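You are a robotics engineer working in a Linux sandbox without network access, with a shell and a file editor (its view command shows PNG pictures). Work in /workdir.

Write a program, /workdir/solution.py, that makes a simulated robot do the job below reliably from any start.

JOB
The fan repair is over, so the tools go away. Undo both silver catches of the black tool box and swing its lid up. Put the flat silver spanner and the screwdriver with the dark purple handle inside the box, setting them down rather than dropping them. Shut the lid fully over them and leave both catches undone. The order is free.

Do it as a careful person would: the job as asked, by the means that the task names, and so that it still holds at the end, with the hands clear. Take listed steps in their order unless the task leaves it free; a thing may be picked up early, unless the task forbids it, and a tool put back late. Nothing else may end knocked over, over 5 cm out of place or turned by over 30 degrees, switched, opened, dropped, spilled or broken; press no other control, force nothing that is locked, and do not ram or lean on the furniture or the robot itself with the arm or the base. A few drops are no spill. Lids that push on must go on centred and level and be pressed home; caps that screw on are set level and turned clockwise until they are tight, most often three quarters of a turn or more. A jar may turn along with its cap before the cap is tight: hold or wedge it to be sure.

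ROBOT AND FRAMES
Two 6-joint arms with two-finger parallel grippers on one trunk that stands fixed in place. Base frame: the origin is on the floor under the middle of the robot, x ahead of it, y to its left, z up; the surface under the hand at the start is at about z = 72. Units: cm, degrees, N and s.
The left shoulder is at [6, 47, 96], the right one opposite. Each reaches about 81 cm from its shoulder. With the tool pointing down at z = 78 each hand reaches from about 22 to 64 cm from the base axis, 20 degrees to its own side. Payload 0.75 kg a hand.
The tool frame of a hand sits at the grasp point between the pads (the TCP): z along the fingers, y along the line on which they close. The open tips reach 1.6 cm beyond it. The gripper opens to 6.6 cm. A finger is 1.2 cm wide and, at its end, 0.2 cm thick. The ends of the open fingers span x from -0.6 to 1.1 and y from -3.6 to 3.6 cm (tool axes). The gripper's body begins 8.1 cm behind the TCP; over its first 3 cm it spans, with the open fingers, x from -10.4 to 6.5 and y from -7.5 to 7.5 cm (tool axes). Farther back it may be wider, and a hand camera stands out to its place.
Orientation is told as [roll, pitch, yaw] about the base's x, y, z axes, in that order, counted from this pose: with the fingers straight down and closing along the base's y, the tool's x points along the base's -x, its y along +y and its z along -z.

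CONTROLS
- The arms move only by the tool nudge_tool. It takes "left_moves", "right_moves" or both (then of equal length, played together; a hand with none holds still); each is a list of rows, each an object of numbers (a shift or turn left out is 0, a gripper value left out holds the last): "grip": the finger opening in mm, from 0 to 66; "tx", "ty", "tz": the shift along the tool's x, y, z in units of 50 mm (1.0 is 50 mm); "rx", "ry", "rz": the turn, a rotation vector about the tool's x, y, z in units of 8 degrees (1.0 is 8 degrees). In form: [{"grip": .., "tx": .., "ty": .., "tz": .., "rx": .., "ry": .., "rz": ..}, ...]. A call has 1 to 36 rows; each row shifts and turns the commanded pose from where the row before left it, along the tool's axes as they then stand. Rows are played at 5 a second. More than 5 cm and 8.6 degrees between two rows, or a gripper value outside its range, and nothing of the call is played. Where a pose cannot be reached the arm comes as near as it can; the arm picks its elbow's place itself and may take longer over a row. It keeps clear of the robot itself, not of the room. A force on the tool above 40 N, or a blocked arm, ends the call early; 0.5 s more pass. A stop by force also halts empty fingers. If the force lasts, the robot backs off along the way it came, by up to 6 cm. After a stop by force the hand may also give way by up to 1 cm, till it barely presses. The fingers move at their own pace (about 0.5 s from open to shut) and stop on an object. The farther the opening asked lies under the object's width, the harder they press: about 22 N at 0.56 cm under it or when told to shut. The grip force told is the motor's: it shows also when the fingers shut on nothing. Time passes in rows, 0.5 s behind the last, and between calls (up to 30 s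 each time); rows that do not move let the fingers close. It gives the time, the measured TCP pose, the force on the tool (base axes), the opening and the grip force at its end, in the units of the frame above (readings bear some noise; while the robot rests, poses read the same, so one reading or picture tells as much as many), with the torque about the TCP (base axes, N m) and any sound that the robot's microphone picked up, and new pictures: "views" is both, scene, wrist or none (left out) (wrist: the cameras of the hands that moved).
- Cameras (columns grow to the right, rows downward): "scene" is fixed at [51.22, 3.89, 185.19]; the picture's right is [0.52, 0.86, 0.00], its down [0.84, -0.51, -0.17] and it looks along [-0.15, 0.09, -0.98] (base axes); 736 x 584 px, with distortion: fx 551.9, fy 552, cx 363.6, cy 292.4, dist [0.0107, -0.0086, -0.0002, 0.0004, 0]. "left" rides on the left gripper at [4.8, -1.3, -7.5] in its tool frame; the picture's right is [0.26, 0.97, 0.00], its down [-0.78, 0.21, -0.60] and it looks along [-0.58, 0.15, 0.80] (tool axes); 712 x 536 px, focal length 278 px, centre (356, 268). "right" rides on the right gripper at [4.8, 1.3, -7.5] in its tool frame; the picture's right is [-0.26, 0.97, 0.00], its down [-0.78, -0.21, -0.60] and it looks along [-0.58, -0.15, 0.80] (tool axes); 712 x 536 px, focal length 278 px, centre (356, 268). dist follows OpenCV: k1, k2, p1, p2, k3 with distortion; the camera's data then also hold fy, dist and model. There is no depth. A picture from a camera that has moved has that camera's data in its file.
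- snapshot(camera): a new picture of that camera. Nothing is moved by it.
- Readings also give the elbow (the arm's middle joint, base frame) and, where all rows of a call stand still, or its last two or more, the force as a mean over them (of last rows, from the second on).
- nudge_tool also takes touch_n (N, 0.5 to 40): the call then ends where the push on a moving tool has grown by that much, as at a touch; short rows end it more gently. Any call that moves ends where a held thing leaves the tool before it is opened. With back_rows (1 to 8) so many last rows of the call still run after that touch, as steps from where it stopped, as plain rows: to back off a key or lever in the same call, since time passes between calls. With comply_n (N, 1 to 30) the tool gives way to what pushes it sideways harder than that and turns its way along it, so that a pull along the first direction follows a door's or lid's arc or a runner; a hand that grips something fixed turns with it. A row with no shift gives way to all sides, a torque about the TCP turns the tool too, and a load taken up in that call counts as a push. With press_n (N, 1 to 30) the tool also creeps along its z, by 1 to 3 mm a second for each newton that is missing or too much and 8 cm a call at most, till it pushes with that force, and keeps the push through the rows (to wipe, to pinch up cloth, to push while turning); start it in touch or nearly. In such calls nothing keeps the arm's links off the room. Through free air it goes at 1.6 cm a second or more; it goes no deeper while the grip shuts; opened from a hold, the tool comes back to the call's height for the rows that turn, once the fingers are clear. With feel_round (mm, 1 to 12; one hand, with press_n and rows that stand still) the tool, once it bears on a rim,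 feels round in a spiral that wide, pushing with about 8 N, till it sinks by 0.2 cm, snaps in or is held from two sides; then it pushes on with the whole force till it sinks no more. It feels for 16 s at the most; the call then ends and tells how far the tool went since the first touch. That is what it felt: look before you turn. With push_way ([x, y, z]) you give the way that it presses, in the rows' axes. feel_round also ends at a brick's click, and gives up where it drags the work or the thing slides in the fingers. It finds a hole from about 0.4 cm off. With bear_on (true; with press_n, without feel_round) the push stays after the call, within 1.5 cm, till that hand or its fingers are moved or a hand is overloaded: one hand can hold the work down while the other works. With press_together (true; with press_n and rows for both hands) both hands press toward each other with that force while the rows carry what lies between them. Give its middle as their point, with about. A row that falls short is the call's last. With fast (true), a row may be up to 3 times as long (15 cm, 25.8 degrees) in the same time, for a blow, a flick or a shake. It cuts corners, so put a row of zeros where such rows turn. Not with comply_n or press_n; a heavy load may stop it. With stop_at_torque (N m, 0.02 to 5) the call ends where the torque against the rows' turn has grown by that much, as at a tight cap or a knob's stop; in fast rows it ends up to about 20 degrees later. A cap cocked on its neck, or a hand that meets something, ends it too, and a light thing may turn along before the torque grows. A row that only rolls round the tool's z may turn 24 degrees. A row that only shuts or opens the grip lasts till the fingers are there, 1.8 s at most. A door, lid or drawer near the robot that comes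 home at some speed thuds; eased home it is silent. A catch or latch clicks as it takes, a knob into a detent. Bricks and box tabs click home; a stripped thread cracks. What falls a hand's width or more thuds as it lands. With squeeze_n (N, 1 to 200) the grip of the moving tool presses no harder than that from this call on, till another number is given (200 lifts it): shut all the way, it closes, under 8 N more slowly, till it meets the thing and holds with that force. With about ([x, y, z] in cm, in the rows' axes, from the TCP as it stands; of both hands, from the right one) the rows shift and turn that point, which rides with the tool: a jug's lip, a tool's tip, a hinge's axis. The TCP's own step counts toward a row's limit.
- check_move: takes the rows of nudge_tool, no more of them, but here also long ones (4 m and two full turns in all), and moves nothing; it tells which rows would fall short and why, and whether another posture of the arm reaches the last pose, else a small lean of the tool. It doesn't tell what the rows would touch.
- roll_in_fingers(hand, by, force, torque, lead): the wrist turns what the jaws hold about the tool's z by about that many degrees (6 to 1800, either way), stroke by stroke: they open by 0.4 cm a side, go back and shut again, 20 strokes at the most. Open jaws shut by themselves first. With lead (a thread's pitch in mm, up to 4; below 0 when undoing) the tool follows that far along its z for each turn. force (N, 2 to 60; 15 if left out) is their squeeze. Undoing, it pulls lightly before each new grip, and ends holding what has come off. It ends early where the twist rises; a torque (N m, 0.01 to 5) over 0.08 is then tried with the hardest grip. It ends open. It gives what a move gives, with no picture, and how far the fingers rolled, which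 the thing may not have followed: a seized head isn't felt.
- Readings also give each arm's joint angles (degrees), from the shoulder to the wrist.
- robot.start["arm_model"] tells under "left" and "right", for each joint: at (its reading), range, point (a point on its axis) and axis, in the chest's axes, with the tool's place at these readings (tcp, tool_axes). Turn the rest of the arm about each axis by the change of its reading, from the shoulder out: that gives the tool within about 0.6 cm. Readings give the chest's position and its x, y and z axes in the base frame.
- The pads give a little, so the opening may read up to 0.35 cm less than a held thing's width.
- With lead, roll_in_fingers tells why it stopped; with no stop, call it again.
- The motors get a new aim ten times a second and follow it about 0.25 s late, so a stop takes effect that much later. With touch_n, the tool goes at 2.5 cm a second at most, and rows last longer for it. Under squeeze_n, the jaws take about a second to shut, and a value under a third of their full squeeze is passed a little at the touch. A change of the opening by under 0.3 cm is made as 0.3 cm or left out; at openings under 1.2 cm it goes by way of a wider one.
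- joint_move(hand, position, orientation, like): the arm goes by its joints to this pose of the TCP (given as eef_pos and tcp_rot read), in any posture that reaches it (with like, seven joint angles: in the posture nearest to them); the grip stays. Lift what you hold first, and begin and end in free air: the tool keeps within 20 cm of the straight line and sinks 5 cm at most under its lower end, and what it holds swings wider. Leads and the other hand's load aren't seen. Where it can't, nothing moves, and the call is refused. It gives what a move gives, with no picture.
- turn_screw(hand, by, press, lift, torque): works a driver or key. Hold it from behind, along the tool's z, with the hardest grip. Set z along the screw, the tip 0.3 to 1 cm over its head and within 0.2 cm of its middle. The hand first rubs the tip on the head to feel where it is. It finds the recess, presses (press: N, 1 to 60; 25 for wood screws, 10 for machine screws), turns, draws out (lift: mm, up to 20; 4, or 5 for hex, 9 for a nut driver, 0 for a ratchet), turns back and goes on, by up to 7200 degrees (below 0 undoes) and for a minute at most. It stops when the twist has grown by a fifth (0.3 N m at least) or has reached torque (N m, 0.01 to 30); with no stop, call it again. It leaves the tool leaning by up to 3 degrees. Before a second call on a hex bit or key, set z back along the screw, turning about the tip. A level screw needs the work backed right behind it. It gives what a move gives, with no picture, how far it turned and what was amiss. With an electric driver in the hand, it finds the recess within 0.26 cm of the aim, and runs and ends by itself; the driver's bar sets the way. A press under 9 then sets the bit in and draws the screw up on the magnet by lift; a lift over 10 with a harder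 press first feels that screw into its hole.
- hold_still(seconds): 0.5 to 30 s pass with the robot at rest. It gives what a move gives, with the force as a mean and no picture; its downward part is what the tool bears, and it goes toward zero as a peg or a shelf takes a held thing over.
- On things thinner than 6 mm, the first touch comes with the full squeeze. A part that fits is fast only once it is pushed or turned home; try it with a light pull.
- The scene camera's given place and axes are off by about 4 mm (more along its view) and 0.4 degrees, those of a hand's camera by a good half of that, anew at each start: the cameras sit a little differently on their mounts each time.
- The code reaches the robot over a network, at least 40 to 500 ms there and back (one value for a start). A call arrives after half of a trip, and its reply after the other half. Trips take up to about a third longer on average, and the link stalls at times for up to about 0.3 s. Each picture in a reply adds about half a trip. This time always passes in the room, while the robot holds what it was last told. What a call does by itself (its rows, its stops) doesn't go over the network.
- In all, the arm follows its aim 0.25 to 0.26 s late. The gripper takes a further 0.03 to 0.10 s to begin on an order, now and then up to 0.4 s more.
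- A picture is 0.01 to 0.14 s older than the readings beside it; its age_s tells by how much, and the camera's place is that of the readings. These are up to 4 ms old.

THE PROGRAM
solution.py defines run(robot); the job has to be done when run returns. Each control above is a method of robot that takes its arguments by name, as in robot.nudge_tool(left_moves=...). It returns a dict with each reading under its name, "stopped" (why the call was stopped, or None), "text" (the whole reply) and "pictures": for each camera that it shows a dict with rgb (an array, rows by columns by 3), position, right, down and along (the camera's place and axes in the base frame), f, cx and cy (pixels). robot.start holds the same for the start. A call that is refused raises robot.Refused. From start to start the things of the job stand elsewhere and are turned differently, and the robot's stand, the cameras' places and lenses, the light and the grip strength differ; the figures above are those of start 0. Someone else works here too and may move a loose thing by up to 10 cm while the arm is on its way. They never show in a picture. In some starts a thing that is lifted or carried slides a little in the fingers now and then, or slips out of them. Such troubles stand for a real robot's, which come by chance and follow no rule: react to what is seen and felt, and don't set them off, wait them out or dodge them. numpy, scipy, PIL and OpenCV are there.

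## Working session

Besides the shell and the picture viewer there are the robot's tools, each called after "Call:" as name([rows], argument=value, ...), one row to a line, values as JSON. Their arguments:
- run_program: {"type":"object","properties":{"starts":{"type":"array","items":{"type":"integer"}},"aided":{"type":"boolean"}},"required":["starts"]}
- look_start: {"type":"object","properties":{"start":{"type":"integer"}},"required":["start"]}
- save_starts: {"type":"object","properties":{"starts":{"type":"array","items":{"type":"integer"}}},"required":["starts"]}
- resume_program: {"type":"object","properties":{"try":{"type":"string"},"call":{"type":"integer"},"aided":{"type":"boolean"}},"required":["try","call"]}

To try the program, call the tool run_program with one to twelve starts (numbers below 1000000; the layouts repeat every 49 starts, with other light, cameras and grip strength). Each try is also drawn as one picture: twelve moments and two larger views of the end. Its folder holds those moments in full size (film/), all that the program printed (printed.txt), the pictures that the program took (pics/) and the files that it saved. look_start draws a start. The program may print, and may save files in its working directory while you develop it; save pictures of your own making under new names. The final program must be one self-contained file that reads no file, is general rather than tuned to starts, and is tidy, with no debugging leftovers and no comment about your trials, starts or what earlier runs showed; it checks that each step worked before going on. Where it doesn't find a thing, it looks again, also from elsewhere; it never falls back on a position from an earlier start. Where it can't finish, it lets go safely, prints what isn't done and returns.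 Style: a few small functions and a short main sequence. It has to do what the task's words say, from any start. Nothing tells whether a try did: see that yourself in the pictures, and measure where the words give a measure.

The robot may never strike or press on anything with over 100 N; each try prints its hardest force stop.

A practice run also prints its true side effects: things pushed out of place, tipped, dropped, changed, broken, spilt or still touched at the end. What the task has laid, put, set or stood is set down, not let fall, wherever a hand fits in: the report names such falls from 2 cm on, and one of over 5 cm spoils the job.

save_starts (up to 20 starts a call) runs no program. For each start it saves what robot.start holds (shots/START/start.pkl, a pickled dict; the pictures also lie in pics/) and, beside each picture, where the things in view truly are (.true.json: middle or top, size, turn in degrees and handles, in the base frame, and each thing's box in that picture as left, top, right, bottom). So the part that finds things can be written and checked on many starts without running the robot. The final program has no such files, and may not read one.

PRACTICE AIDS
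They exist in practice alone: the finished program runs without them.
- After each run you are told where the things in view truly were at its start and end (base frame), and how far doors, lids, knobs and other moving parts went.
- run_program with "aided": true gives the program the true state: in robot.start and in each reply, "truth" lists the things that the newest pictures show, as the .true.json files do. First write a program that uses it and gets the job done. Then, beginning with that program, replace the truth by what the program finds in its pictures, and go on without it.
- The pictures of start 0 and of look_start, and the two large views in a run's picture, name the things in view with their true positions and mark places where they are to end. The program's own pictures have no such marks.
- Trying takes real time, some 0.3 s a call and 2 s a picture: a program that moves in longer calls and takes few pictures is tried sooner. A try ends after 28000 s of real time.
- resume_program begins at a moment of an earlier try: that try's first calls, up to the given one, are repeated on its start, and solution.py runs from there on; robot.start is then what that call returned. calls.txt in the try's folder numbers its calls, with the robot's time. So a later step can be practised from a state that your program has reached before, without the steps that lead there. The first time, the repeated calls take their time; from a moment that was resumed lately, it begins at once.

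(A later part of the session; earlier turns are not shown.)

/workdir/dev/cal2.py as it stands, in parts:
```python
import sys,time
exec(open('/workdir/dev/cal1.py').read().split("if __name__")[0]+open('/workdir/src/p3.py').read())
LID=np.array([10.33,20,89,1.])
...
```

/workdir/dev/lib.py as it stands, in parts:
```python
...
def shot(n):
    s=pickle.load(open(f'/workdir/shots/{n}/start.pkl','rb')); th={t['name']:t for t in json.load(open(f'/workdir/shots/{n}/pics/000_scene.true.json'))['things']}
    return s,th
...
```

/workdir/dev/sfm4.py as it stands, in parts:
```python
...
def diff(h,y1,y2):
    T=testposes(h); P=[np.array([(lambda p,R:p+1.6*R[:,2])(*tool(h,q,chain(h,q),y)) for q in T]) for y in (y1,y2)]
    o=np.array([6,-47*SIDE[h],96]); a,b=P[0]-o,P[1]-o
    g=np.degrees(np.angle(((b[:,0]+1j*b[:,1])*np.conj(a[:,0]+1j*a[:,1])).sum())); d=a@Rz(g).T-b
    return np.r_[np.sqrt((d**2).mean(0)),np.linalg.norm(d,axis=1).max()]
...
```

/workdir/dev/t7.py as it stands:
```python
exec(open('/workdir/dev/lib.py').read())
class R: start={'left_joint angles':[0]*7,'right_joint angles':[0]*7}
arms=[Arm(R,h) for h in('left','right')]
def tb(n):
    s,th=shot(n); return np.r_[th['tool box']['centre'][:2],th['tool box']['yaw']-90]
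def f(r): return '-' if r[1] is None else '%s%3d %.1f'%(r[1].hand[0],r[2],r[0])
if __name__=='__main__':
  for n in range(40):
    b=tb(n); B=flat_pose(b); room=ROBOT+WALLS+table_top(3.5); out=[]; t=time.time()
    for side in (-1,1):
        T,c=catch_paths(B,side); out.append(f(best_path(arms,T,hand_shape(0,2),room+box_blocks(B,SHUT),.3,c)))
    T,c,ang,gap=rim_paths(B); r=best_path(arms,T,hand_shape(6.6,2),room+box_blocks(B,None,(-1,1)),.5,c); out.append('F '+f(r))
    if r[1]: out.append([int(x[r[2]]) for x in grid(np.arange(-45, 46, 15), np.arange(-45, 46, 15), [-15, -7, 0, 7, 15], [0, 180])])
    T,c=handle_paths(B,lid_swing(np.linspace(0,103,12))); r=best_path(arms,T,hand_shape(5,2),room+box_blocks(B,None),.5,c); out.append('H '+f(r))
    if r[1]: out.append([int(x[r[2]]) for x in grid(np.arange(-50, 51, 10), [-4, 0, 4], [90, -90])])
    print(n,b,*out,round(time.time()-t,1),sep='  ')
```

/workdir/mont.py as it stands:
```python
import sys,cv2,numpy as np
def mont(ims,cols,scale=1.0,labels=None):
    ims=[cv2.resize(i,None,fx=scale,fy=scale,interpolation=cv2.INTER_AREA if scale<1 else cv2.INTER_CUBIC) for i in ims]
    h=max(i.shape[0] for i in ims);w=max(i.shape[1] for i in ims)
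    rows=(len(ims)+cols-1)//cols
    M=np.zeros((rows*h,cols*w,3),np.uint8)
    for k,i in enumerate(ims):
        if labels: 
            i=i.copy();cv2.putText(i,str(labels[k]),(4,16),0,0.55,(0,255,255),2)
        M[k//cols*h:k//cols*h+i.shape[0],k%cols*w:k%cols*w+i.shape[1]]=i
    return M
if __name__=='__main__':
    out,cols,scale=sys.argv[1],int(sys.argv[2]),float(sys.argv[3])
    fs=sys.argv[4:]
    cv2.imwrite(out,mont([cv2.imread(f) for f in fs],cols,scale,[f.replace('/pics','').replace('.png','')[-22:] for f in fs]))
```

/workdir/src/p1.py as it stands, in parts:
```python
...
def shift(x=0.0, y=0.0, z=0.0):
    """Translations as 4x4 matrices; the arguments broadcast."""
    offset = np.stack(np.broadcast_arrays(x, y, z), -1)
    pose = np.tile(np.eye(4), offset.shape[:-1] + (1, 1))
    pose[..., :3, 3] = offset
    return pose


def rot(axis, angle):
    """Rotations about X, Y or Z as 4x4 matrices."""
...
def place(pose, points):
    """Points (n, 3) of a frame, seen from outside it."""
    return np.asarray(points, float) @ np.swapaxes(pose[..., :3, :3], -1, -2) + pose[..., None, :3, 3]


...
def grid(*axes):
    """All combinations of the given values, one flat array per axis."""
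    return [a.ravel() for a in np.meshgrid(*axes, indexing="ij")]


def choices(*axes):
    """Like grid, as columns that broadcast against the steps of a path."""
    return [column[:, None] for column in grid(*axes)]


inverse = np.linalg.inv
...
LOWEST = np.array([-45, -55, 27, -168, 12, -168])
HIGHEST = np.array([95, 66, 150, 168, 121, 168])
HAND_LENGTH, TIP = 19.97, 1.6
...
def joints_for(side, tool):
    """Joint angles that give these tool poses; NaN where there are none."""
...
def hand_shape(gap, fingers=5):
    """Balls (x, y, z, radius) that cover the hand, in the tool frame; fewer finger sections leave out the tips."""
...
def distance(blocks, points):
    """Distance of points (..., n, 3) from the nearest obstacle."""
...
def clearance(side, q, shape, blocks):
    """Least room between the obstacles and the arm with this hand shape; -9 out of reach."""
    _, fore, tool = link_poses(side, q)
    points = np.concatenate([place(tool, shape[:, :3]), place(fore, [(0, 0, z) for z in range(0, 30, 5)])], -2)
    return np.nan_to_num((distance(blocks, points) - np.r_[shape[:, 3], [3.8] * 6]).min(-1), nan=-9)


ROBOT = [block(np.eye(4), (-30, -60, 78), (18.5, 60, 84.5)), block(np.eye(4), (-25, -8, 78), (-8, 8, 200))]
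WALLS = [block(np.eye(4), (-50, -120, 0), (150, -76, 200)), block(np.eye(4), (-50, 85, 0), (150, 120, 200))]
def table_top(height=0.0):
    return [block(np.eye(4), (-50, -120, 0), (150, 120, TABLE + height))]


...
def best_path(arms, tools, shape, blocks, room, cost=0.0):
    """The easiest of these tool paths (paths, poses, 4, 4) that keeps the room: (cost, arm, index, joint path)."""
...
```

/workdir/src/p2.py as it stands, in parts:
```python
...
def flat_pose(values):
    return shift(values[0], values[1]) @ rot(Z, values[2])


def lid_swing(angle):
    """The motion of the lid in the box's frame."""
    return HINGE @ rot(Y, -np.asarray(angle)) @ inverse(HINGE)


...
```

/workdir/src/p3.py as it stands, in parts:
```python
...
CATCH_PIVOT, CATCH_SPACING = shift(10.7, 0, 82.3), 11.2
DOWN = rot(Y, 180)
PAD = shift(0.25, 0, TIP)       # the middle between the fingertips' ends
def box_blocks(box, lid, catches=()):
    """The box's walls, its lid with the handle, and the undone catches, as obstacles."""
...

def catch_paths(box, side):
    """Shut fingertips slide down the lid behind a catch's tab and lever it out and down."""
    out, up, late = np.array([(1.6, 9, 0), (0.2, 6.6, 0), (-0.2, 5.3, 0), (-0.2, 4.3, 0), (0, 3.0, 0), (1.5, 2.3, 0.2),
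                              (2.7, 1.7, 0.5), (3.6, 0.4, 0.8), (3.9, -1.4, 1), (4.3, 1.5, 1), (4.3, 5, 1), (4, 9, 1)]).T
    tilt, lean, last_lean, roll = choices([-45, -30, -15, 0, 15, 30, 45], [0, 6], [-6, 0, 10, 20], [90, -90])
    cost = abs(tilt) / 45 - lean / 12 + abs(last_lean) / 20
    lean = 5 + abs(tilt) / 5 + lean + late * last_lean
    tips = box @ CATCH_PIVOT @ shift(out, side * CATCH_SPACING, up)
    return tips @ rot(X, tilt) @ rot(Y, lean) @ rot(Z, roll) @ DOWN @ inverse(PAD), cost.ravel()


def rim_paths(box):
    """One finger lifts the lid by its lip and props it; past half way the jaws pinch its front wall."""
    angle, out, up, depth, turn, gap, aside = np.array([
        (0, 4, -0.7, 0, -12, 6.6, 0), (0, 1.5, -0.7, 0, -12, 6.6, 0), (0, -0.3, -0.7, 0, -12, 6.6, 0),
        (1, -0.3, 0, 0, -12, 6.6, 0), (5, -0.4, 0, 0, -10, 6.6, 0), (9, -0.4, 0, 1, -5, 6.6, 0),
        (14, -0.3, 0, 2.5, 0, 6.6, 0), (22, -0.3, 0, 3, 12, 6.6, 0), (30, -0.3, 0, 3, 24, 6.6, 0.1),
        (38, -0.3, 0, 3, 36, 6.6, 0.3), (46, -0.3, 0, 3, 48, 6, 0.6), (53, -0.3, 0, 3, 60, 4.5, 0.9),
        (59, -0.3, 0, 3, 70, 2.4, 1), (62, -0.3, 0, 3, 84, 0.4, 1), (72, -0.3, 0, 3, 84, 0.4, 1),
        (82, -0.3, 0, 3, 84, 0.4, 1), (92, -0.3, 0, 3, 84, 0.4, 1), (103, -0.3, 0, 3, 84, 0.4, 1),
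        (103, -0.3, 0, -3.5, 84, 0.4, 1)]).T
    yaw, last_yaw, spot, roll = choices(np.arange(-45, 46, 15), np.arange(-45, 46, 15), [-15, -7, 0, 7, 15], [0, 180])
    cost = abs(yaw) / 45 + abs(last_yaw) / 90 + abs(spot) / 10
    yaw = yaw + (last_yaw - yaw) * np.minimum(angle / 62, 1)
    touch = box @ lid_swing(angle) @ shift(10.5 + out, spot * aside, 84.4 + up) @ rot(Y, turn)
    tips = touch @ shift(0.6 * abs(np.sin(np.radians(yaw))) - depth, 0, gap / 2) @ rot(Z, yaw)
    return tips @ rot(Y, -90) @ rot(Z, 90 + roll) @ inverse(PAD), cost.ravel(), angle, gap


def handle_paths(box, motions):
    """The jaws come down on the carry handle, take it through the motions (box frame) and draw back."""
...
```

```bash
cd /workdir; cat > dev/t8.py <<'E'
exec(open("/workdir/dev/t7.py").read().split("\nif __name__")[0])
s,th=shot(0); print([j['range'] for j in s['arm_model']['right']['joints']] if 'joints' in s['arm_model']['right'] else s['arm_model']['right'])
L0,H0=LOWEST.copy(),HIGHEST.copy(); LOWEST[:]=-999; HIGHEST[:]=999
def diag(T,shape,blocks,show=1):
    res=[]
    for a in arms:
        q=joints_for(a.side,T); viol=np.maximum(np.maximum(L0-q,q-H0),0).sum(-1).max(-1)+np.maximum(abs(np.diff(q,axis=1)).max((1,2))-30,0)*.2
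        cl=clearance(a.side,q,shape,blocks); viol+=np.maximum(.5-cl.min(1),0)*5
        reach=np.linalg.norm((T@shift(z=-HAND_LENGTH))[...,:3,3]-[6,-47*a.side,96],axis=-1); viol+=np.maximum(reach.max(1)-60,0)*3
        res+=[(viol[i],a.hand,i,np.c_[q[i],cl[i],reach[i]]) for i in np.argsort(viol)[:show]]
    for r in sorted(res,key=lambda r:r[0])[:show]: print(r[:3]); print(r[3].round(1))
if __name__=='__main__':
  room=ROBOT+WALLS+table_top(3.5)
  for n in (17,0):
    B=flat_pose(tb(n)); T,c,ang,gap=rim_paths(B); diag(T,hand_shape(6.6,2),room+box_blocks(B,None,(-1,1)))
  for n in (6,24):
    B=flat_pose(tb(n)); T,c=handle_paths(B,lid_swing(np.linspace(0,103,12))); diag(T,hand_shape(5,2),room+box_blocks(B,None))
E
python dev/t8.py
```

```text
{'at': [59.54, 8.66, 0.0, 60.07, 0.0, 111.95, 59.41], 'range': [[-175.0, 175.0], [-104.0, 70.0], [0.0, 0.0], [2.0, 178.0], [-175.0, 175.0], [-105.0, 126.0], [-175.0, 175.0]], 'point': [[6.0, -47.0, -4.8], [6.0, -47.0, 0.0], [6.0, -47.0, 0.0], [11.28, -38.03, 28.76], [20.72, -21.97, 36.02], [25.45, -13.93, 39.64], [25.39, -14.04, 29.17]], 'axis': [[0.0, 0.0, 1.0], [-0.862, 0.507, 0.0], [0.0, 0.0, 0.0], [-0.862, 0.507, 0.0], [0.4724, 0.8032, 0.3628], [-0.8619, 0.507, -0.0001], [-0.006, -0.0103, -0.9999]], 'slides': [False, False, False, False, False, False, False], 'tcp': [25.34, -14.14, 19.67], 'tool_axes': [[-1.0, -0.0013, 0.0052], [-0.0014, 0.9999, -0.0103], [-0.0052, -0.0103, -0.9999]]}
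(np.float64(2.4412203286572467), 'right', np.int64(248))
[[  70.5   43.2   95.1  -96.5   68.1   47.5    3.7   45.1]
 [  67.5   44.3   92.6  -98.2   66.    46.2    4.9   46. ]
 [  65.5   45.3   90.5  -99.3   64.4   45.2    4.6   46.7]
 [  65.3   43.4   90.6  -97.8   63.3   43.1    4.6   46.6]
 [  64.8   40.9   90.3  -95.    61.3   39.2    4.9   46.7]
 [  63.7   40.5   89.1  -95.7   60.9   37.8    4.4   47.1]
 [  61.8   40.    86.6  -95.3   59.2   34.5    4.4   47.9]
 [  60.9   39.1   85.1  -98.3   60.4   33.7    6.2   48.4]
 [  59.1   36.2   87.5 -102.9   61.1   35.3    8.5   47.7]
 [  55.8   32.1   92.5 -109.4   61.2   39.     9.5   46. ]
 [  50.5   27.5   99.5 -118.    60.9   45.2   10.3   43.5]
 [  44.4   25.4  105.1 -128.5   62.6   53.2   10.3   41.4]
 [  41.    27.5  104.1 -134.6   64.7   57.2   10.2   41.7]
 [  39.1   34.7  100.3 -142.9   75.9   62.6    8.8   43.2]
 [  37.2   31.9   94.3 -136.7   59.6   55.6   11.3   45.3]
 [  34.9   32.    85.  -125.3   44.4   43.3   13.4   48.5]
 [  32.4   35.4   71.9 -102.3   32.9   19.6   15.    52.3]
 [  29.7   44.    50.6  -61.2   32.3  -22.6   16.2   57. ]
 [  33.2   30.5   70.6  -72.    33.    -9.2   18.4   52.6]]
(np.float64(0.0), 'left', np.int64(31))
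[[  75.8   43.    99.1 -139.6   50.1   74.8    1.3   43.6]
 [  72.7   43.8   97.3 -142.8   48.1   75.9    1.5   44.3]
 [  70.5   44.4   95.7 -145.1   46.5   76.8    1.1   44.9]
 [  70.6   42.7   95.7 -142.6   44.6   75.     1.5   44.9]
 [  71.3   40.6   94.2 -134.6   41.8   69.1    2.7   45.4]
 [  71.2   40.5   91.6 -128.9   41.8   62.8    2.7   46.3]
 [  70.5   40.5   87.6 -121.3   40.9   54.7    3.4   47.6]
 [  71.4   41.1   82.  -112.5   45.7   43.4    5.8   49.4]
 [  71.5   40.2   80.2 -108.8   51.6   37.2    8.    49.9]
 [  70.5   37.7   82.  -108.6   57.4   35.2    9.3   49.4]
 [  68.1   34.1   87.4 -110.9   63.1   36.8   10.2   47.7]
 [  64.9   32.2   92.7 -115.2   69.    40.8   10.3   45.9]
 [  62.7   34.9   90.1 -116.9   73.4   41.6   10.2   46.8]
 [  60.9   42.    85.4 -125.2   82.5   45.5    8.8   48.3]
 [  58.5   39.1   80.7 -117.5   70.1   38.1   11.3   49.8]
 [  55.4   38.7   72.8 -106.3   59.    26.7   13.4   52. ]
 [  52.    41.4   61.1  -89.7   51.3    9.7   15.    54.9]
 [  48.2   49.6   40.3  -65.1   51.   -16.4   16.2   58.6]
 [  53.2   37.4   58.5  -70.7   53.3   -6.9   18.4   55.5]]
(np.float64(11.781865901776843), 'left', np.int64(9))
[[  43.4   41.8   53.1   31.1   57.5  -53.1   14.1   56.6]
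 [  46.    52.1   42.7   29.8   56.3  -50.4   10.2   58.3]
 [  49.1   44.2   54.8   23.6   45.6  -51.6   10.4   56.3]
 [  52.6   38.1   64.3   14.8   35.6  -49.    10.5   54.2]
 [  56.5   33.4   72.4    0.3   26.7  -40.1   10.7   52.1]
 [  60.7   30.1   79.3  -25.    20.3  -19.8   10.8   50.2]
 [  65.1   28.1   85.2  -60.5   19.6   10.9   10.8   48.4]
 [  69.4   27.5   90.   -88.8   25.2   34.7   10.9   46.8]
 [  73.5   28.4   93.8 -105.1   34.1   46.8   10.    45.5]
 [  77.1   30.7   96.4 -114.8   44.1   52.2    7.4   44.6]
 [  80.2   34.3   97.9 -121.4   54.4   54.3    4.7   44.1]
 [  82.6   38.9   98.1 -126.5   64.4   54.4    2.    44. ]
 [  84.1   44.5   97.2 -131.    73.9   53.2   -0.6   44.3]
 [  89.2   42.4  105.2 -127.5   79.9   56.    -1.6   41.3]]
(np.float64(12.210028279982993), 'left', np.int64(15))
[[  44.4   41.1   49.4   22.5   69.   -49.9   15.6   57.2]
 [  46.6   48.5   45.7   22.3   64.8  -49.2   10.9   57.9]
 [  49.9   40.1   58.4   15.5   53.5  -48.8   11.    55.5]
 [  53.6   33.5   68.7    6.1   43.2  -44.6   11.2   53.1]
 [  57.8   28.4   77.5   -8.    34.4  -34.8   11.3   50.7]
 [  62.4   24.7   85.   -29.6   28.5  -17.1   11.4   48.4]
 [  67.2   22.5   91.5  -56.8   27.7    6.8   11.5   46.3]
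 [  72.    22.    96.8  -80.8   32.5   27.7   11.5   44.5]
 [  76.5   23.1  101.   -96.9   40.9   41.1    9.4   42.9]
 [  80.6   25.9  103.9 -107.2   51.1   48.8    7.    41.8]
 [  84.    30.1  105.6 -114.1   61.8   53.     4.4   41.2]
 [  86.5   35.6  105.8 -119.2   72.4   55.1    1.8   41.1]
 [  88.1   42.   104.7 -123.6   82.7   55.6   -1.    41.5]
 [  94.2   41.2  110.3 -118.5   87.9   58.1   -1.9   39.3]]
```

```bash
cd /workdir; cat > dev/t9.py <<'E'
exec(open("/workdir/dev/t8.py").read().split("\nif __name__")[0])
B=flat_pose(tb(6)); T,c=handle_paths(B,lid_swing(np.linspace(0,103,12))); q=joints_for(-1,T[9]); sh=hand_shape(5,2)
P=place(T[9,-2],sh[:,:3]); print(np.c_[sh,P,distance(ROBOT,P)-sh[:,3]])
LOWEST[:]=L0;HIGHEST[:]=H0
room=ROBOT+WALLS+table_top(3.5)
for n in (6,12,16,24,26,29):
  b=tb(n)
  for side in (-1,1):
    out=[]
    for turn in (0,10,20,30):
      for pull in range(0,20):
        B=flat_pose(b+[-pull,0,side*turn]); T,c=catch_paths(B,side); r=best_path(arms,T,hand_shape(0,2),room+box_blocks(B,SHUT),.3,c)
        if r[1]: out.append((turn,pull,r[1].hand[0],[int(x[r[2]]) for x in grid([-45, -30, -15, 0, 15, 30, 45], [0, 6], [-6, 0, 10, 20], [90, -90])])); break
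    print(n,side,out)
E
python dev/t9.py; python mont.py v/a.png 3 .85 shots/{6,12,16,24,26,29}/pics/000_scene.png
```

```text
{'at': [59.54, 8.66, 0.0, 60.07, 0.0, 111.95, 59.41], 'range': [[-175.0, 175.0], [-104.0, 70.0], [0.0, 0.0], [2.0, 178.0], [-175.0, 175.0], [-105.0, 126.0], [-175.0, 175.0]], 'point': [[6.0, -47.0, -4.8], [6.0, -47.0, 0.0], [6.0, -47.0, 0.0], [11.28, -38.03, 28.76], [20.72, -21.97, 36.02], [25.45, -13.93, 39.64], [25.39, -14.04, 29.17]], 'axis': [[0.0, 0.0, 1.0], [-0.862, 0.507, 0.0], [0.0, 0.0, 0.0], [-0.862, 0.507, 0.0], [0.4724, 0.8032, 0.3628], [-0.8619, 0.507, -0.0001], [-0.006, -0.0103, -0.9999]], 'slides': [False, False, False, False, False, False, False], 'tcp': [25.34, -14.14, 19.67], 'tool_axes': [[-1.0, -0.0013, 0.0052], [-0.0014, 0.9999, -0.0103], [-0.0052, -0.0103, -0.9999]]}
[[  0.     0.   -13.     3.6   15.99  -0.73  90.89   2.79]
 [  0.     0.   -17.     3.6   12.83   1.62  90.2    2.1 ]
 [  0.     0.   -20.     3.6   10.47   3.39  89.69   1.59]
 [  5.     0.    -8.     2.    22.8    0.36  92.48   7.06]
 [ -8.     0.   -10.5    2.6   13.4   -8.67  90.17   3.07]
 [ -7.     0.   -13.     3.2   11.99  -6.39  89.88   2.18]
 [ -1.2   -5.9   -9.8    1.8   19.16  -3.49  85.52  -0.58]
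 [ -1.2   -3.    -9.8    1.8   18.51  -3.54  88.35   2.05]
 [ -1.2    0.    -9.8    1.8   17.83  -3.59  91.27   4.97]
 [ -1.2    3.    -9.8    1.8   17.16  -3.63  94.19   7.89]
 [ -1.2    5.9   -9.8    1.8   16.51  -3.68  97.02  10.72]
 [  1.2   -5.9   -9.8    1.8   20.53  -1.55  85.87   0.65]
 [  1.2   -3.    -9.8    1.8   19.88  -1.6   88.7    2.62]
 [  1.2    0.    -9.8    1.8   19.2   -1.65  91.62   5.35]
 [  1.2    3.    -9.8    1.8   18.53  -1.69  94.54   8.24]
 [  1.2    5.9   -9.8    1.8   17.88  -1.74  97.37  11.07]
 [ -1.9   -3.7   -6.4    1.2   20.95  -6.1   88.15   3.2 ]
 [ -1.9    3.7   -6.4    1.2   19.29  -6.21  95.36   9.69]
 [  2.3   -3.7   -6.4    1.2   23.35  -2.7   88.76   5.25]
 [  2.3    3.7   -6.4    1.2   21.69  -2.82  95.97  10.7 ]
 [ -1.6   -3.7   -4.4    1.2   22.7   -7.03  88.54   4.63]
 [ -1.6    3.7   -4.4    1.2   21.04  -7.15  95.75  10.33]
 [  2.    -3.7   -4.4    1.2   24.75  -4.12  89.06   6.54]
 [  2.     3.7   -4.4    1.2   23.09  -4.24  96.27  11.43]]
6 -1 [(0, 6, 'r', [0, 0, -6, -90]), (10, 3, 'r', [0, 0, -6, -90]), (20, 0, 'r', [0, 0, -6, -90]), (30, 0, 'r', [0, 6, -6, -90])]
6 1 [(0, 16, 'l', [0, 0, -6, 90]), (10, 11, 'l', [0, 0, -6, 90]), (20, 7, 'l', [0, 0, -6, -90]), (30, 3, 'l', [0, 0, -6, -90])]
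12 -1 [(0, 8, 'r', [0, 0, -6, -90]), (10, 4, 'r', [0, 0, -6, -90]), (20, 0, 'r', [0, 0, -6, -90]), (30, 0, 'r', [0, 6, -6, -90])]
12 1 [(0, 11, 'l', [0, 0, -6, 90]), (10, 7, 'l', [0, 0, -6, 90]), (20, 3, 'l', [0, 0, -6, -90]), (30, 0, 'l', [0, 6, -6, -90])]
16 -1 [(0, 14, 'r', [0, 0, -6, -90]), (10, 10, 'r', [0, 0, -6, -90]), (20, 6, 'r', [0, 0, -6, -90]), (30, 2, 'r', [0, 0, -6, -90])]
16 1 [(0, 8, 'l', [0, 0, -6, 90]), (10, 4, 'l', [0, 0, -6, 90]), (20, 0, 'l', [0, 0, -6, 90]), (30, 0, 'l', [0, 6, -6, -90])]
24 -1 [(0, 5, 'r', [0, 0, -6, -90]), (10, 1, 'r', [0, 0, -6, -90]), (20, 0, 'r', [0, 0, -6, -90]), (30, 0, 'r', [0, 6, 0, -90])]
24 1 [(0, 12, 'l', [0, 0, -6, 90]), (10, 8, 'l', [0, 0, -6, 90]), (20, 4, 'l', [0, 0, -6, 90]), (30, 0, 'l', [0, 0, -6, -90])]
26 -1 [(0, 1, 'r', [0, 0, -6, -90]), (10, 0, 'r', [0, 0, -6, -90]), (20, 0, 'r', [0, 6, -6, -90]), (30, 0, 'r', [0, 6, 0, -90])]
26 1 [(0, 15, 'r', [0, 0, -6, -90]), (10, 15, 'r', [0, 0, -6, -90]), (20, 15, 'r', [0, 0, -6, -90]), (30, 14, 'r', [0, 0, -6, -90])]
29 -1 [(0, 10, 'r', [0, 0, -6, -90]), (10, 6, 'r', [0, 0, -6, -90]), (20, 2, 'r', [0, 0, -6, -90]), (30, 0, 'r', [0, 6, -6, 90])]
29 1 [(0, 11, 'l', [0, 0, -6, 90]), (10, 7, 'l', [0, 0, -6, 90]), (20, 3, 'l', [0, 0, -6, 90]), (30, 0, 'l', [0, 0, -6, 90])]
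```

View /workdir/v/a.png

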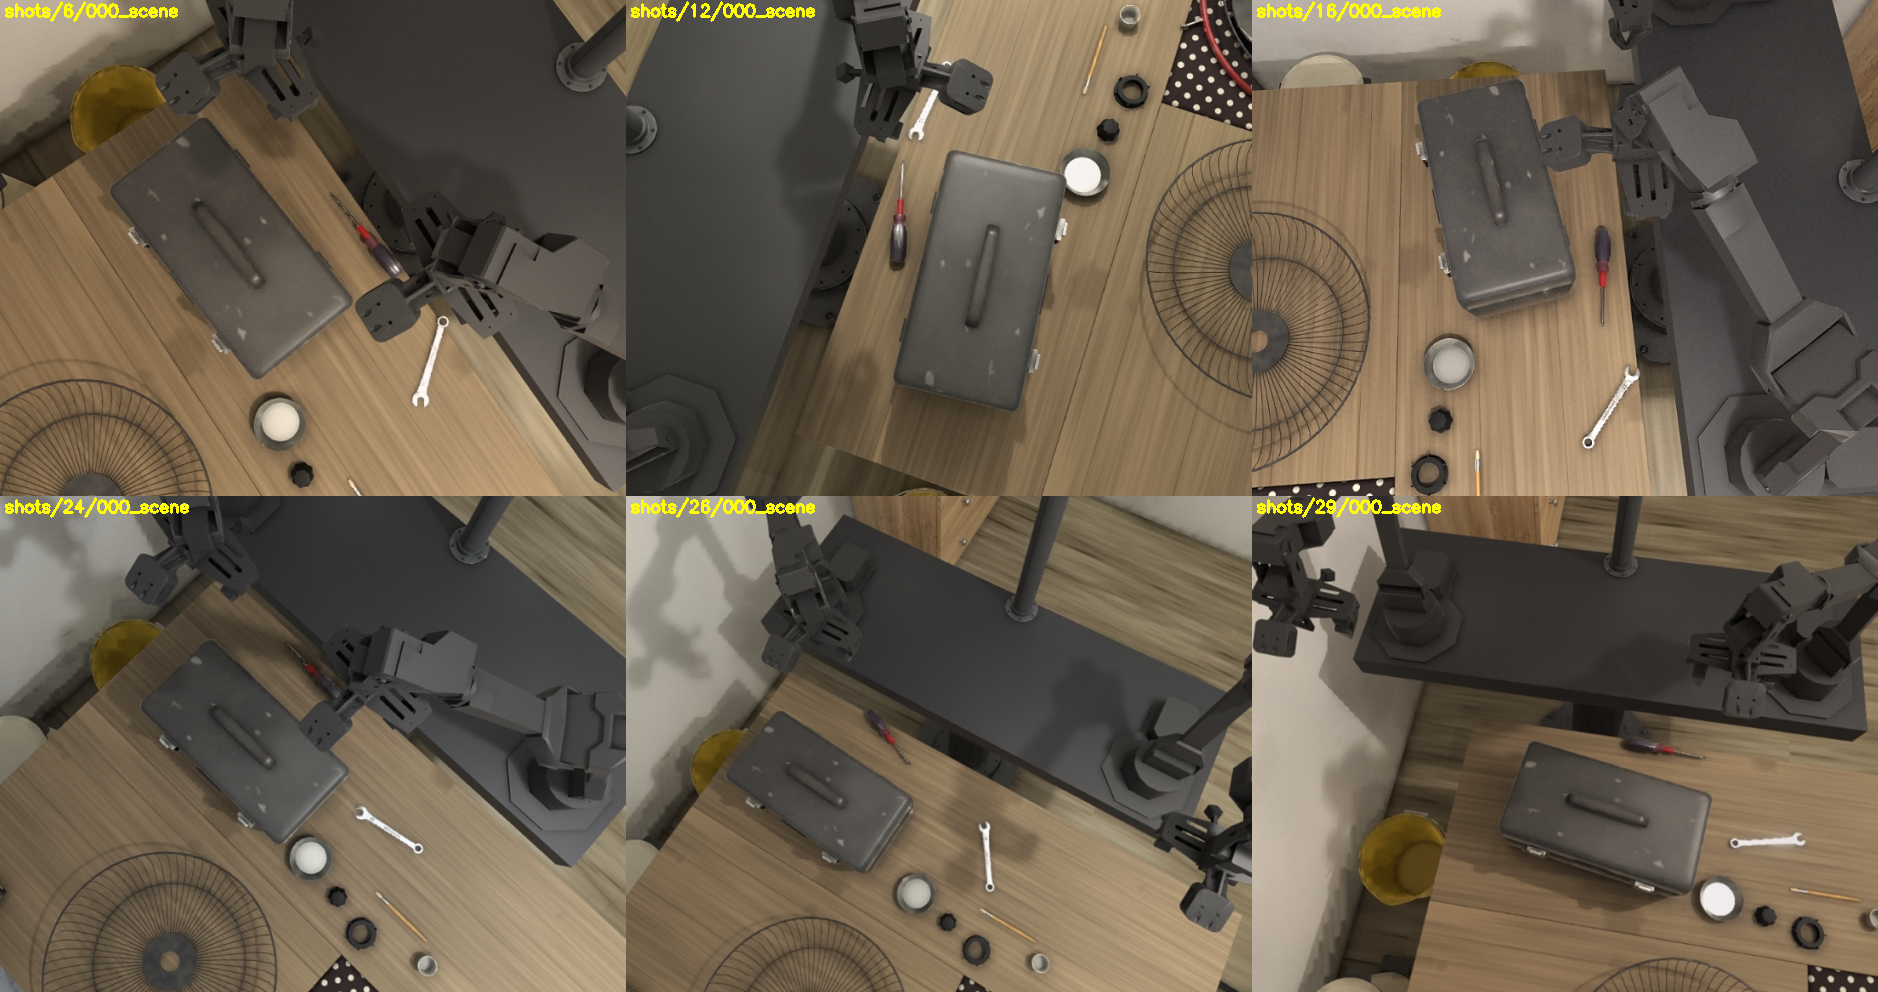

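```bash
cd /workdir; cat > dev/t10.py <<'E'
exec(open("/workdir/dev/t7.py").read().split("\nif __name__")[0])
room=ROBOT+WALLS+table_top(3.5)
tilt,lean,roll=grid(np.arange(-75,76,5),np.arange(-30,31,3),np.arange(0,360,15))
sh=hand_shape(0,4)
O=rot(X,tilt)@rot(Y,lean)@rot(Z,roll)@DOWN@inverse(PAD)
for name,(out,up) in dict(mid=(2.9,2.6),end=(4.3,-.2)).items():
  for n in (6,12,16,24,26,29):
    for side in (-1,1):
      res=[]
      for turn in (0,15*side,30*side,-15*side,-30*side):
        B=flat_pose(tb(n)+[0,0,turn]); T=B@CATCH_PIVOT@shift(out,side*11.2,up)@O
        ok=(distance(room+box_blocks(B,SHUT),place(T,sh[:,:3]))-sh[:,3]).min(1)>.2
        best=min((np.where(ok,np.linalg.norm((T@shift(z=-HAND_LENGTH))[:,:3,3]-[6,-47*a.side,96],axis=1),99) for a in arms),key=np.min); i=best.argmin()
        res.append('%d: %.1f (%d %d %d)'%(turn,best[i],tilt[i],lean[i],roll[i]))
      print(name,n,side,*res,sep='   ')
E
python dev/t10.py
```

```text
mid   6   -1   0: 56.5 (35 -6 270)   -15: 48.5 (75 0 105)   -30: 39.5 (75 0 105)   15: 62.9 (35 -6 270)   30: 63.5 (-65 9 300)
mid   6   1   0: 56.7 (-75 0 255)   15: 47.9 (-75 0 255)   30: 40.2 (-75 0 90)   -15: 61.9 (45 -3 90)   -30: 58.0 (65 9 60)
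mid   12   -1   0: 57.1 (35 -6 270)   -15: 48.9 (75 0 105)   -30: 40.0 (75 0 105)   15: 63.6 (35 -6 270)   30: 60.4 (-65 9 300)
mid   12   1   0: 53.5 (-75 0 255)   15: 44.7 (-75 0 255)   30: 37.1 (-75 0 90)   -15: 62.5 (-75 0 255)   -30: 58.8 (65 9 60)
mid   16   -1   0: 62.3 (35 -6 270)   -15: 54.4 (75 0 105)   -30: 45.4 (75 0 105)   15: 63.5 (-65 9 300)   30: 58.5 (-65 9 300)
mid   16   1   0: 51.2 (-75 0 255)   15: 42.5 (-75 0 255)   30: 35.0 (-75 0 90)   -15: 60.2 (-75 0 255)   -30: 63.6 (65 9 60)
mid   24   -1   0: 53.5 (75 0 105)   -15: 44.6 (75 0 105)   -30: 35.8 (75 0 105)   15: 60.5 (35 -6 270)   30: 61.3 (-65 9 300)
mid   24   1   0: 56.0 (-75 0 255)   15: 47.0 (-75 0 255)   30: 38.8 (-75 0 90)   -15: 61.2 (65 9 60)   -30: 56.4 (65 9 60)
mid   26   -1   0: 52.8 (35 -6 270)   -15: 45.8 (75 0 105)   -30: 36.8 (75 0 105)   15: 58.6 (5 -9 270)   30: 61.6 (-5 -9 90)
mid   26   1   0: 59.6 (45 -3 90)   15: 59.5 (-75 0 255)   30: 51.7 (-75 0 90)   -15: 57.0 (45 -3 90)   -30: 53.6 (65 9 60)
mid   29   -1   0: 52.6 (75 0 105)   -15: 43.9 (75 0 105)   -30: 36.4 (75 0 270)   15: 61.6 (75 0 105)   30: 61.4 (-65 9 300)
mid   29   1   0: 60.0 (-35 -6 90)   15: 52.2 (-75 0 255)   30: 43.2 (-75 0 255)   -15: 64.9 (65 9 60)   -30: 60.0 (65 9 60)
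end   6   -1   0: 57.6 (70 -3 120)   -15: 49.0 (70 -3 120)   -30: 40.1 (70 -3 120)   15: 62.8 (10 -12 90)   30: 63.3 (-75 9 30)
end   6   1   0: 57.2 (-70 -3 240)   15: 48.6 (-70 -3 240)   30: 41.0 (-70 -3 75)   -15: 63.6 (75 9 330)   -30: 58.5 (75 9 330)
end   12   -1   0: 58.2 (70 -3 120)   -15: 49.5 (70 -3 120)   -30: 40.6 (70 -3 120)   15: 63.7 (10 -12 90)   30: 60.2 (-75 9 30)
end   12   1   0: 54.1 (-70 -3 240)   15: 45.4 (-70 -3 240)   30: 37.9 (-70 -3 240)   -15: 62.9 (-70 -3 240)   -30: 59.3 (75 9 330)
end   16   -1   0: 63.6 (70 -3 120)   -15: 54.9 (70 -3 120)   -30: 46.0 (70 -3 120)   15: 63.6 (-75 9 30)   30: 58.3 (-75 9 30)
end   16   1   0: 51.8 (-70 -3 240)   15: 43.2 (-70 -3 240)   30: 35.9 (-70 -3 75)   -15: 60.7 (-70 -3 240)   -30: 64.2 (75 9 330)
end   24   -1   0: 54.0 (70 -3 120)   -15: 45.2 (70 -3 120)   -30: 36.5 (70 -3 120)   15: 61.5 (20 -9 255)   30: 61.2 (-75 9 30)
end   24   1   0: 56.5 (-70 -3 240)   15: 47.7 (-70 -3 240)   30: 39.6 (-70 -3 240)   -15: 61.9 (75 9 330)   -30: 56.7 (75 9 330)
end   26   -1   0: 53.8 (20 -9 255)   -15: 46.2 (70 -3 120)   -30: 37.5 (70 -3 120)   15: 58.3 (10 -12 90)   30: 61.4 (-10 -12 270)
end   26   1   0: 62.5 (40 0 60)   15: 60.2 (-70 -3 240)   30: 52.5 (-70 -3 75)   -15: 59.2 (75 9 330)   -30: 54.3 (75 9 330)
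end   29   -1   0: 53.2 (70 -3 120)   -15: 44.6 (70 -3 120)   -30: 37.3 (70 -3 285)   15: 62.1 (70 -3 120)   30: 61.9 (-75 9 30)
end   29   1   0: 61.3 (-70 -3 240)   15: 52.7 (-70 -3 240)   30: 43.8 (-70 -3 240)   -15: 65.1 (75 9 330)   -30: 59.7 (75 9 330)
```

```bash
cd /workdir; python - <<'E'
s=open('src/p3.py').read()
a=s.index("def catch_paths"); b=s.index("def rim_paths")
s=s[:a]+'''def unhook_paths(box, side):
    """Shut fingertips slide down the lid behind a catch's tab and lever it half open."""
    out, up, late = np.array([(1.2, 8.5, 0), (0.3, 6.6, 0), (-0.1, 5.3, 0), (-0.1, 4.3, 0), (0.2, 3.2, 0), (1.5, 2.8, 0.5),
                              (2.8, 2.3, 1), (2.8, 4.5, 1), (2.8, 8, 1)]).T
    tilt, more, less, roll = choices(np.arange(-40, 41, 10), [0, 4, 8], [0, 6, 12], [90, -90])
    tips = box @ CATCH_PIVOT @ shift(out, side * CATCH_SPACING, up) @ rot(X, tilt)
    tools = tips @ rot(Y, 4 + abs(tilt) / 5 + more - late * less) @ rot(Z, roll) @ DOWN @ inverse(PAD)
    return tools, (abs(tilt) / 30 + (8 - more) / 4 + less / 12).ravel()


def fold_paths(box, side):
    """Shut fingertips press a half open catch down till it clicks."""
    out, up = np.array([(2.8, 8), (2.6, 3.4), (3.3, 1.7), (3.8, 0.2), (3.9, -1.4), (4, 1.5), (4, 5), (3.5, 9)]).T
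    tilt, lean, roll = choices(np.arange(-70, 71, 10), [-5, 0, 5, 10, 20], np.arange(-120, 121, 30))
    tips = box @ CATCH_PIVOT @ shift(out, side * CATCH_SPACING, up + 0.6 * abs(np.sin(np.radians(tilt)))) @ rot(X, tilt)
    tools = tips @ rot(Y, lean) @ rot(Z, roll) @ DOWN @ inverse(PAD)
    return tools, (abs(tilt) / 30 + abs(lean - 10) / 10 + abs(abs(roll) - 90) / 30).ravel()


'''+s[b:]
open('src/p3.py','w').write(s)
E
cat > dev/t9.py <<'E'
exec(open("/workdir/dev/t7.py").read().split("\nif __name__")[0])
room=ROBOT+WALLS+table_top(3.5)
for n in (6,12,16,24,26,29,20):
  b=tb(n)
  for side in (-1,1):
   for fn,G in ((unhook_paths,grid(np.arange(-40, 41, 10), [0, 4, 8], [0, 6, 12], [90, -90])),(fold_paths,grid(np.arange(-70, 71, 10), [-5, 0, 5, 10, 20], np.arange(-120, 121, 30)))):
    out=[]
    for turn in (0,10,20,30)+((-10,-20,-30) if n==26 and side==1 else ()):
      for pull in range(0,12):
        B=flat_pose(b+[-pull,0,side*turn]); T,c=fn(B,side); r=best_path(arms,T,hand_shape(0,2 if fn is unhook_paths else 4),room+box_blocks(B,SHUT),.2,c)
        if r[1]: out.append((turn,pull,r[1].hand[0],[int(x[r[2]]) for x in G])); break
      if pull==0: break
    print(n,side,fn.__name__[:4],*out)
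E
python dev/t9.py
```

```text
6 -1 unho (0, 4, 'r', [10, 0, 6, -90]) (10, 0, 'r', [10, 0, 6, -90])
6 -1 fold (0, 3, 'r', [30, 5, -120]) (10, 0, 'r', [30, 5, -120])
6 1 unho (0, 9, 'l', [-30, 8, 6, 90]) (10, 3, 'l', [-30, 8, 6, 90]) (20, 0, 'l', [-30, 8, 0, 90])
6 1 fold (0, 3, 'l', [-60, 5, -120]) (10, 0, 'l', [-60, 10, -120])
12 -1 unho (0, 5, 'r', [10, 0, 6, -90]) (10, 1, 'r', [10, 0, 6, -90]) (20, 0, 'r', [30, 8, 0, -90])
12 -1 fold (0, 3, 'r', [60, 5, 120]) (10, 0, 'r', [30, 5, -120])
12 1 unho (0, 5, 'l', [-30, 8, 6, 90]) (10, 0, 'l', [-30, 8, 6, 90])
12 1 fold (0, 0, 'l', [-60, 5, -120])
16 -1 unho (0, 11, 'r', [10, 0, 6, -90]) (10, 7, 'r', [30, 8, 6, -90]) (20, 2, 'r', [30, 8, 6, -90]) (30, 0, 'r', [30, 8, 0, -90])
16 -1 fold (0, 9, 'r', [60, 5, 120]) (10, 3, 'r', [60, 5, 120]) (20, 0, 'r', [30, 5, -120])
16 1 unho (0, 3, 'l', [-30, 8, 6, 90]) (10, 0, 'l', [-30, 8, 0, 90])
16 1 fold (0, 0, 'l', [-60, 10, -120])
24 -1 unho (0, 2, 'r', [10, 0, 6, -90]) (10, 0, 'r', [30, 8, 6, -90])
24 -1 fold (0, 0, 'r', [30, 5, -120])
24 1 unho (0, 7, 'l', [-30, 8, 6, 90]) (10, 2, 'l', [-30, 8, 6, 90]) (20, 0, 'l', [-30, 8, 0, 90])
24 1 fold (0, 2, 'l', [-60, 5, -120]) (10, 0, 'l', [-60, 10, -120])
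26 -1 unho (0, 0, 'r', [10, 0, 6, -90])
26 -1 fold (0, 0, 'r', [0, -5, -90])
26 1 unho (0, 10, 'r', [30, 8, 6, -90]) (10, 11, 'r', [30, 8, 6, -90]) (30, 6, 'l', [-30, 8, 6, 90]) (-10, 8, 'r', [30, 8, 6, -90]) (-20, 6, 'r', [30, 8, 6, -90]) (-30, 3, 'r', [30, 8, 6, -90])
26 1 fold (0, 7, 'r', [40, 10, 60]) (10, 9, 'r', [30, 5, 60]) (20, 3, 'l', [-70, 5, -90]) (30, 0, 'l', [-70, 10, -90])
29 -1 unho (0, 4, 'r', [30, 8, 6, -90]) (10, 0, 'r', [30, 8, 6, -90])
29 -1 fold (0, 0, 'r', [60, 10, 120])
29 1 unho (0, 8, 'l', [-10, 0, 6, 90]) (10, 4, 'l', [-10, 0, 6, 90]) (20, 0, 'l', [-30, 8, 6, 90])
29 1 fold (0, 6, 'l', [-60, 5, -120]) (10, 1, 'l', [-60, 5, -120]) (20, 0, 'l', [-30, 10, 120])
20 -1 unho (0, 0, 'r', [0, 8, 0, 90])
20 -1 fold (0, 0, 'r', [0, 10, 90])
20 1 unho (0, 0, 'r', [10, 8, 0, 90])
20 1 fold (0, 0, 'r', [10, 10, 90])
```

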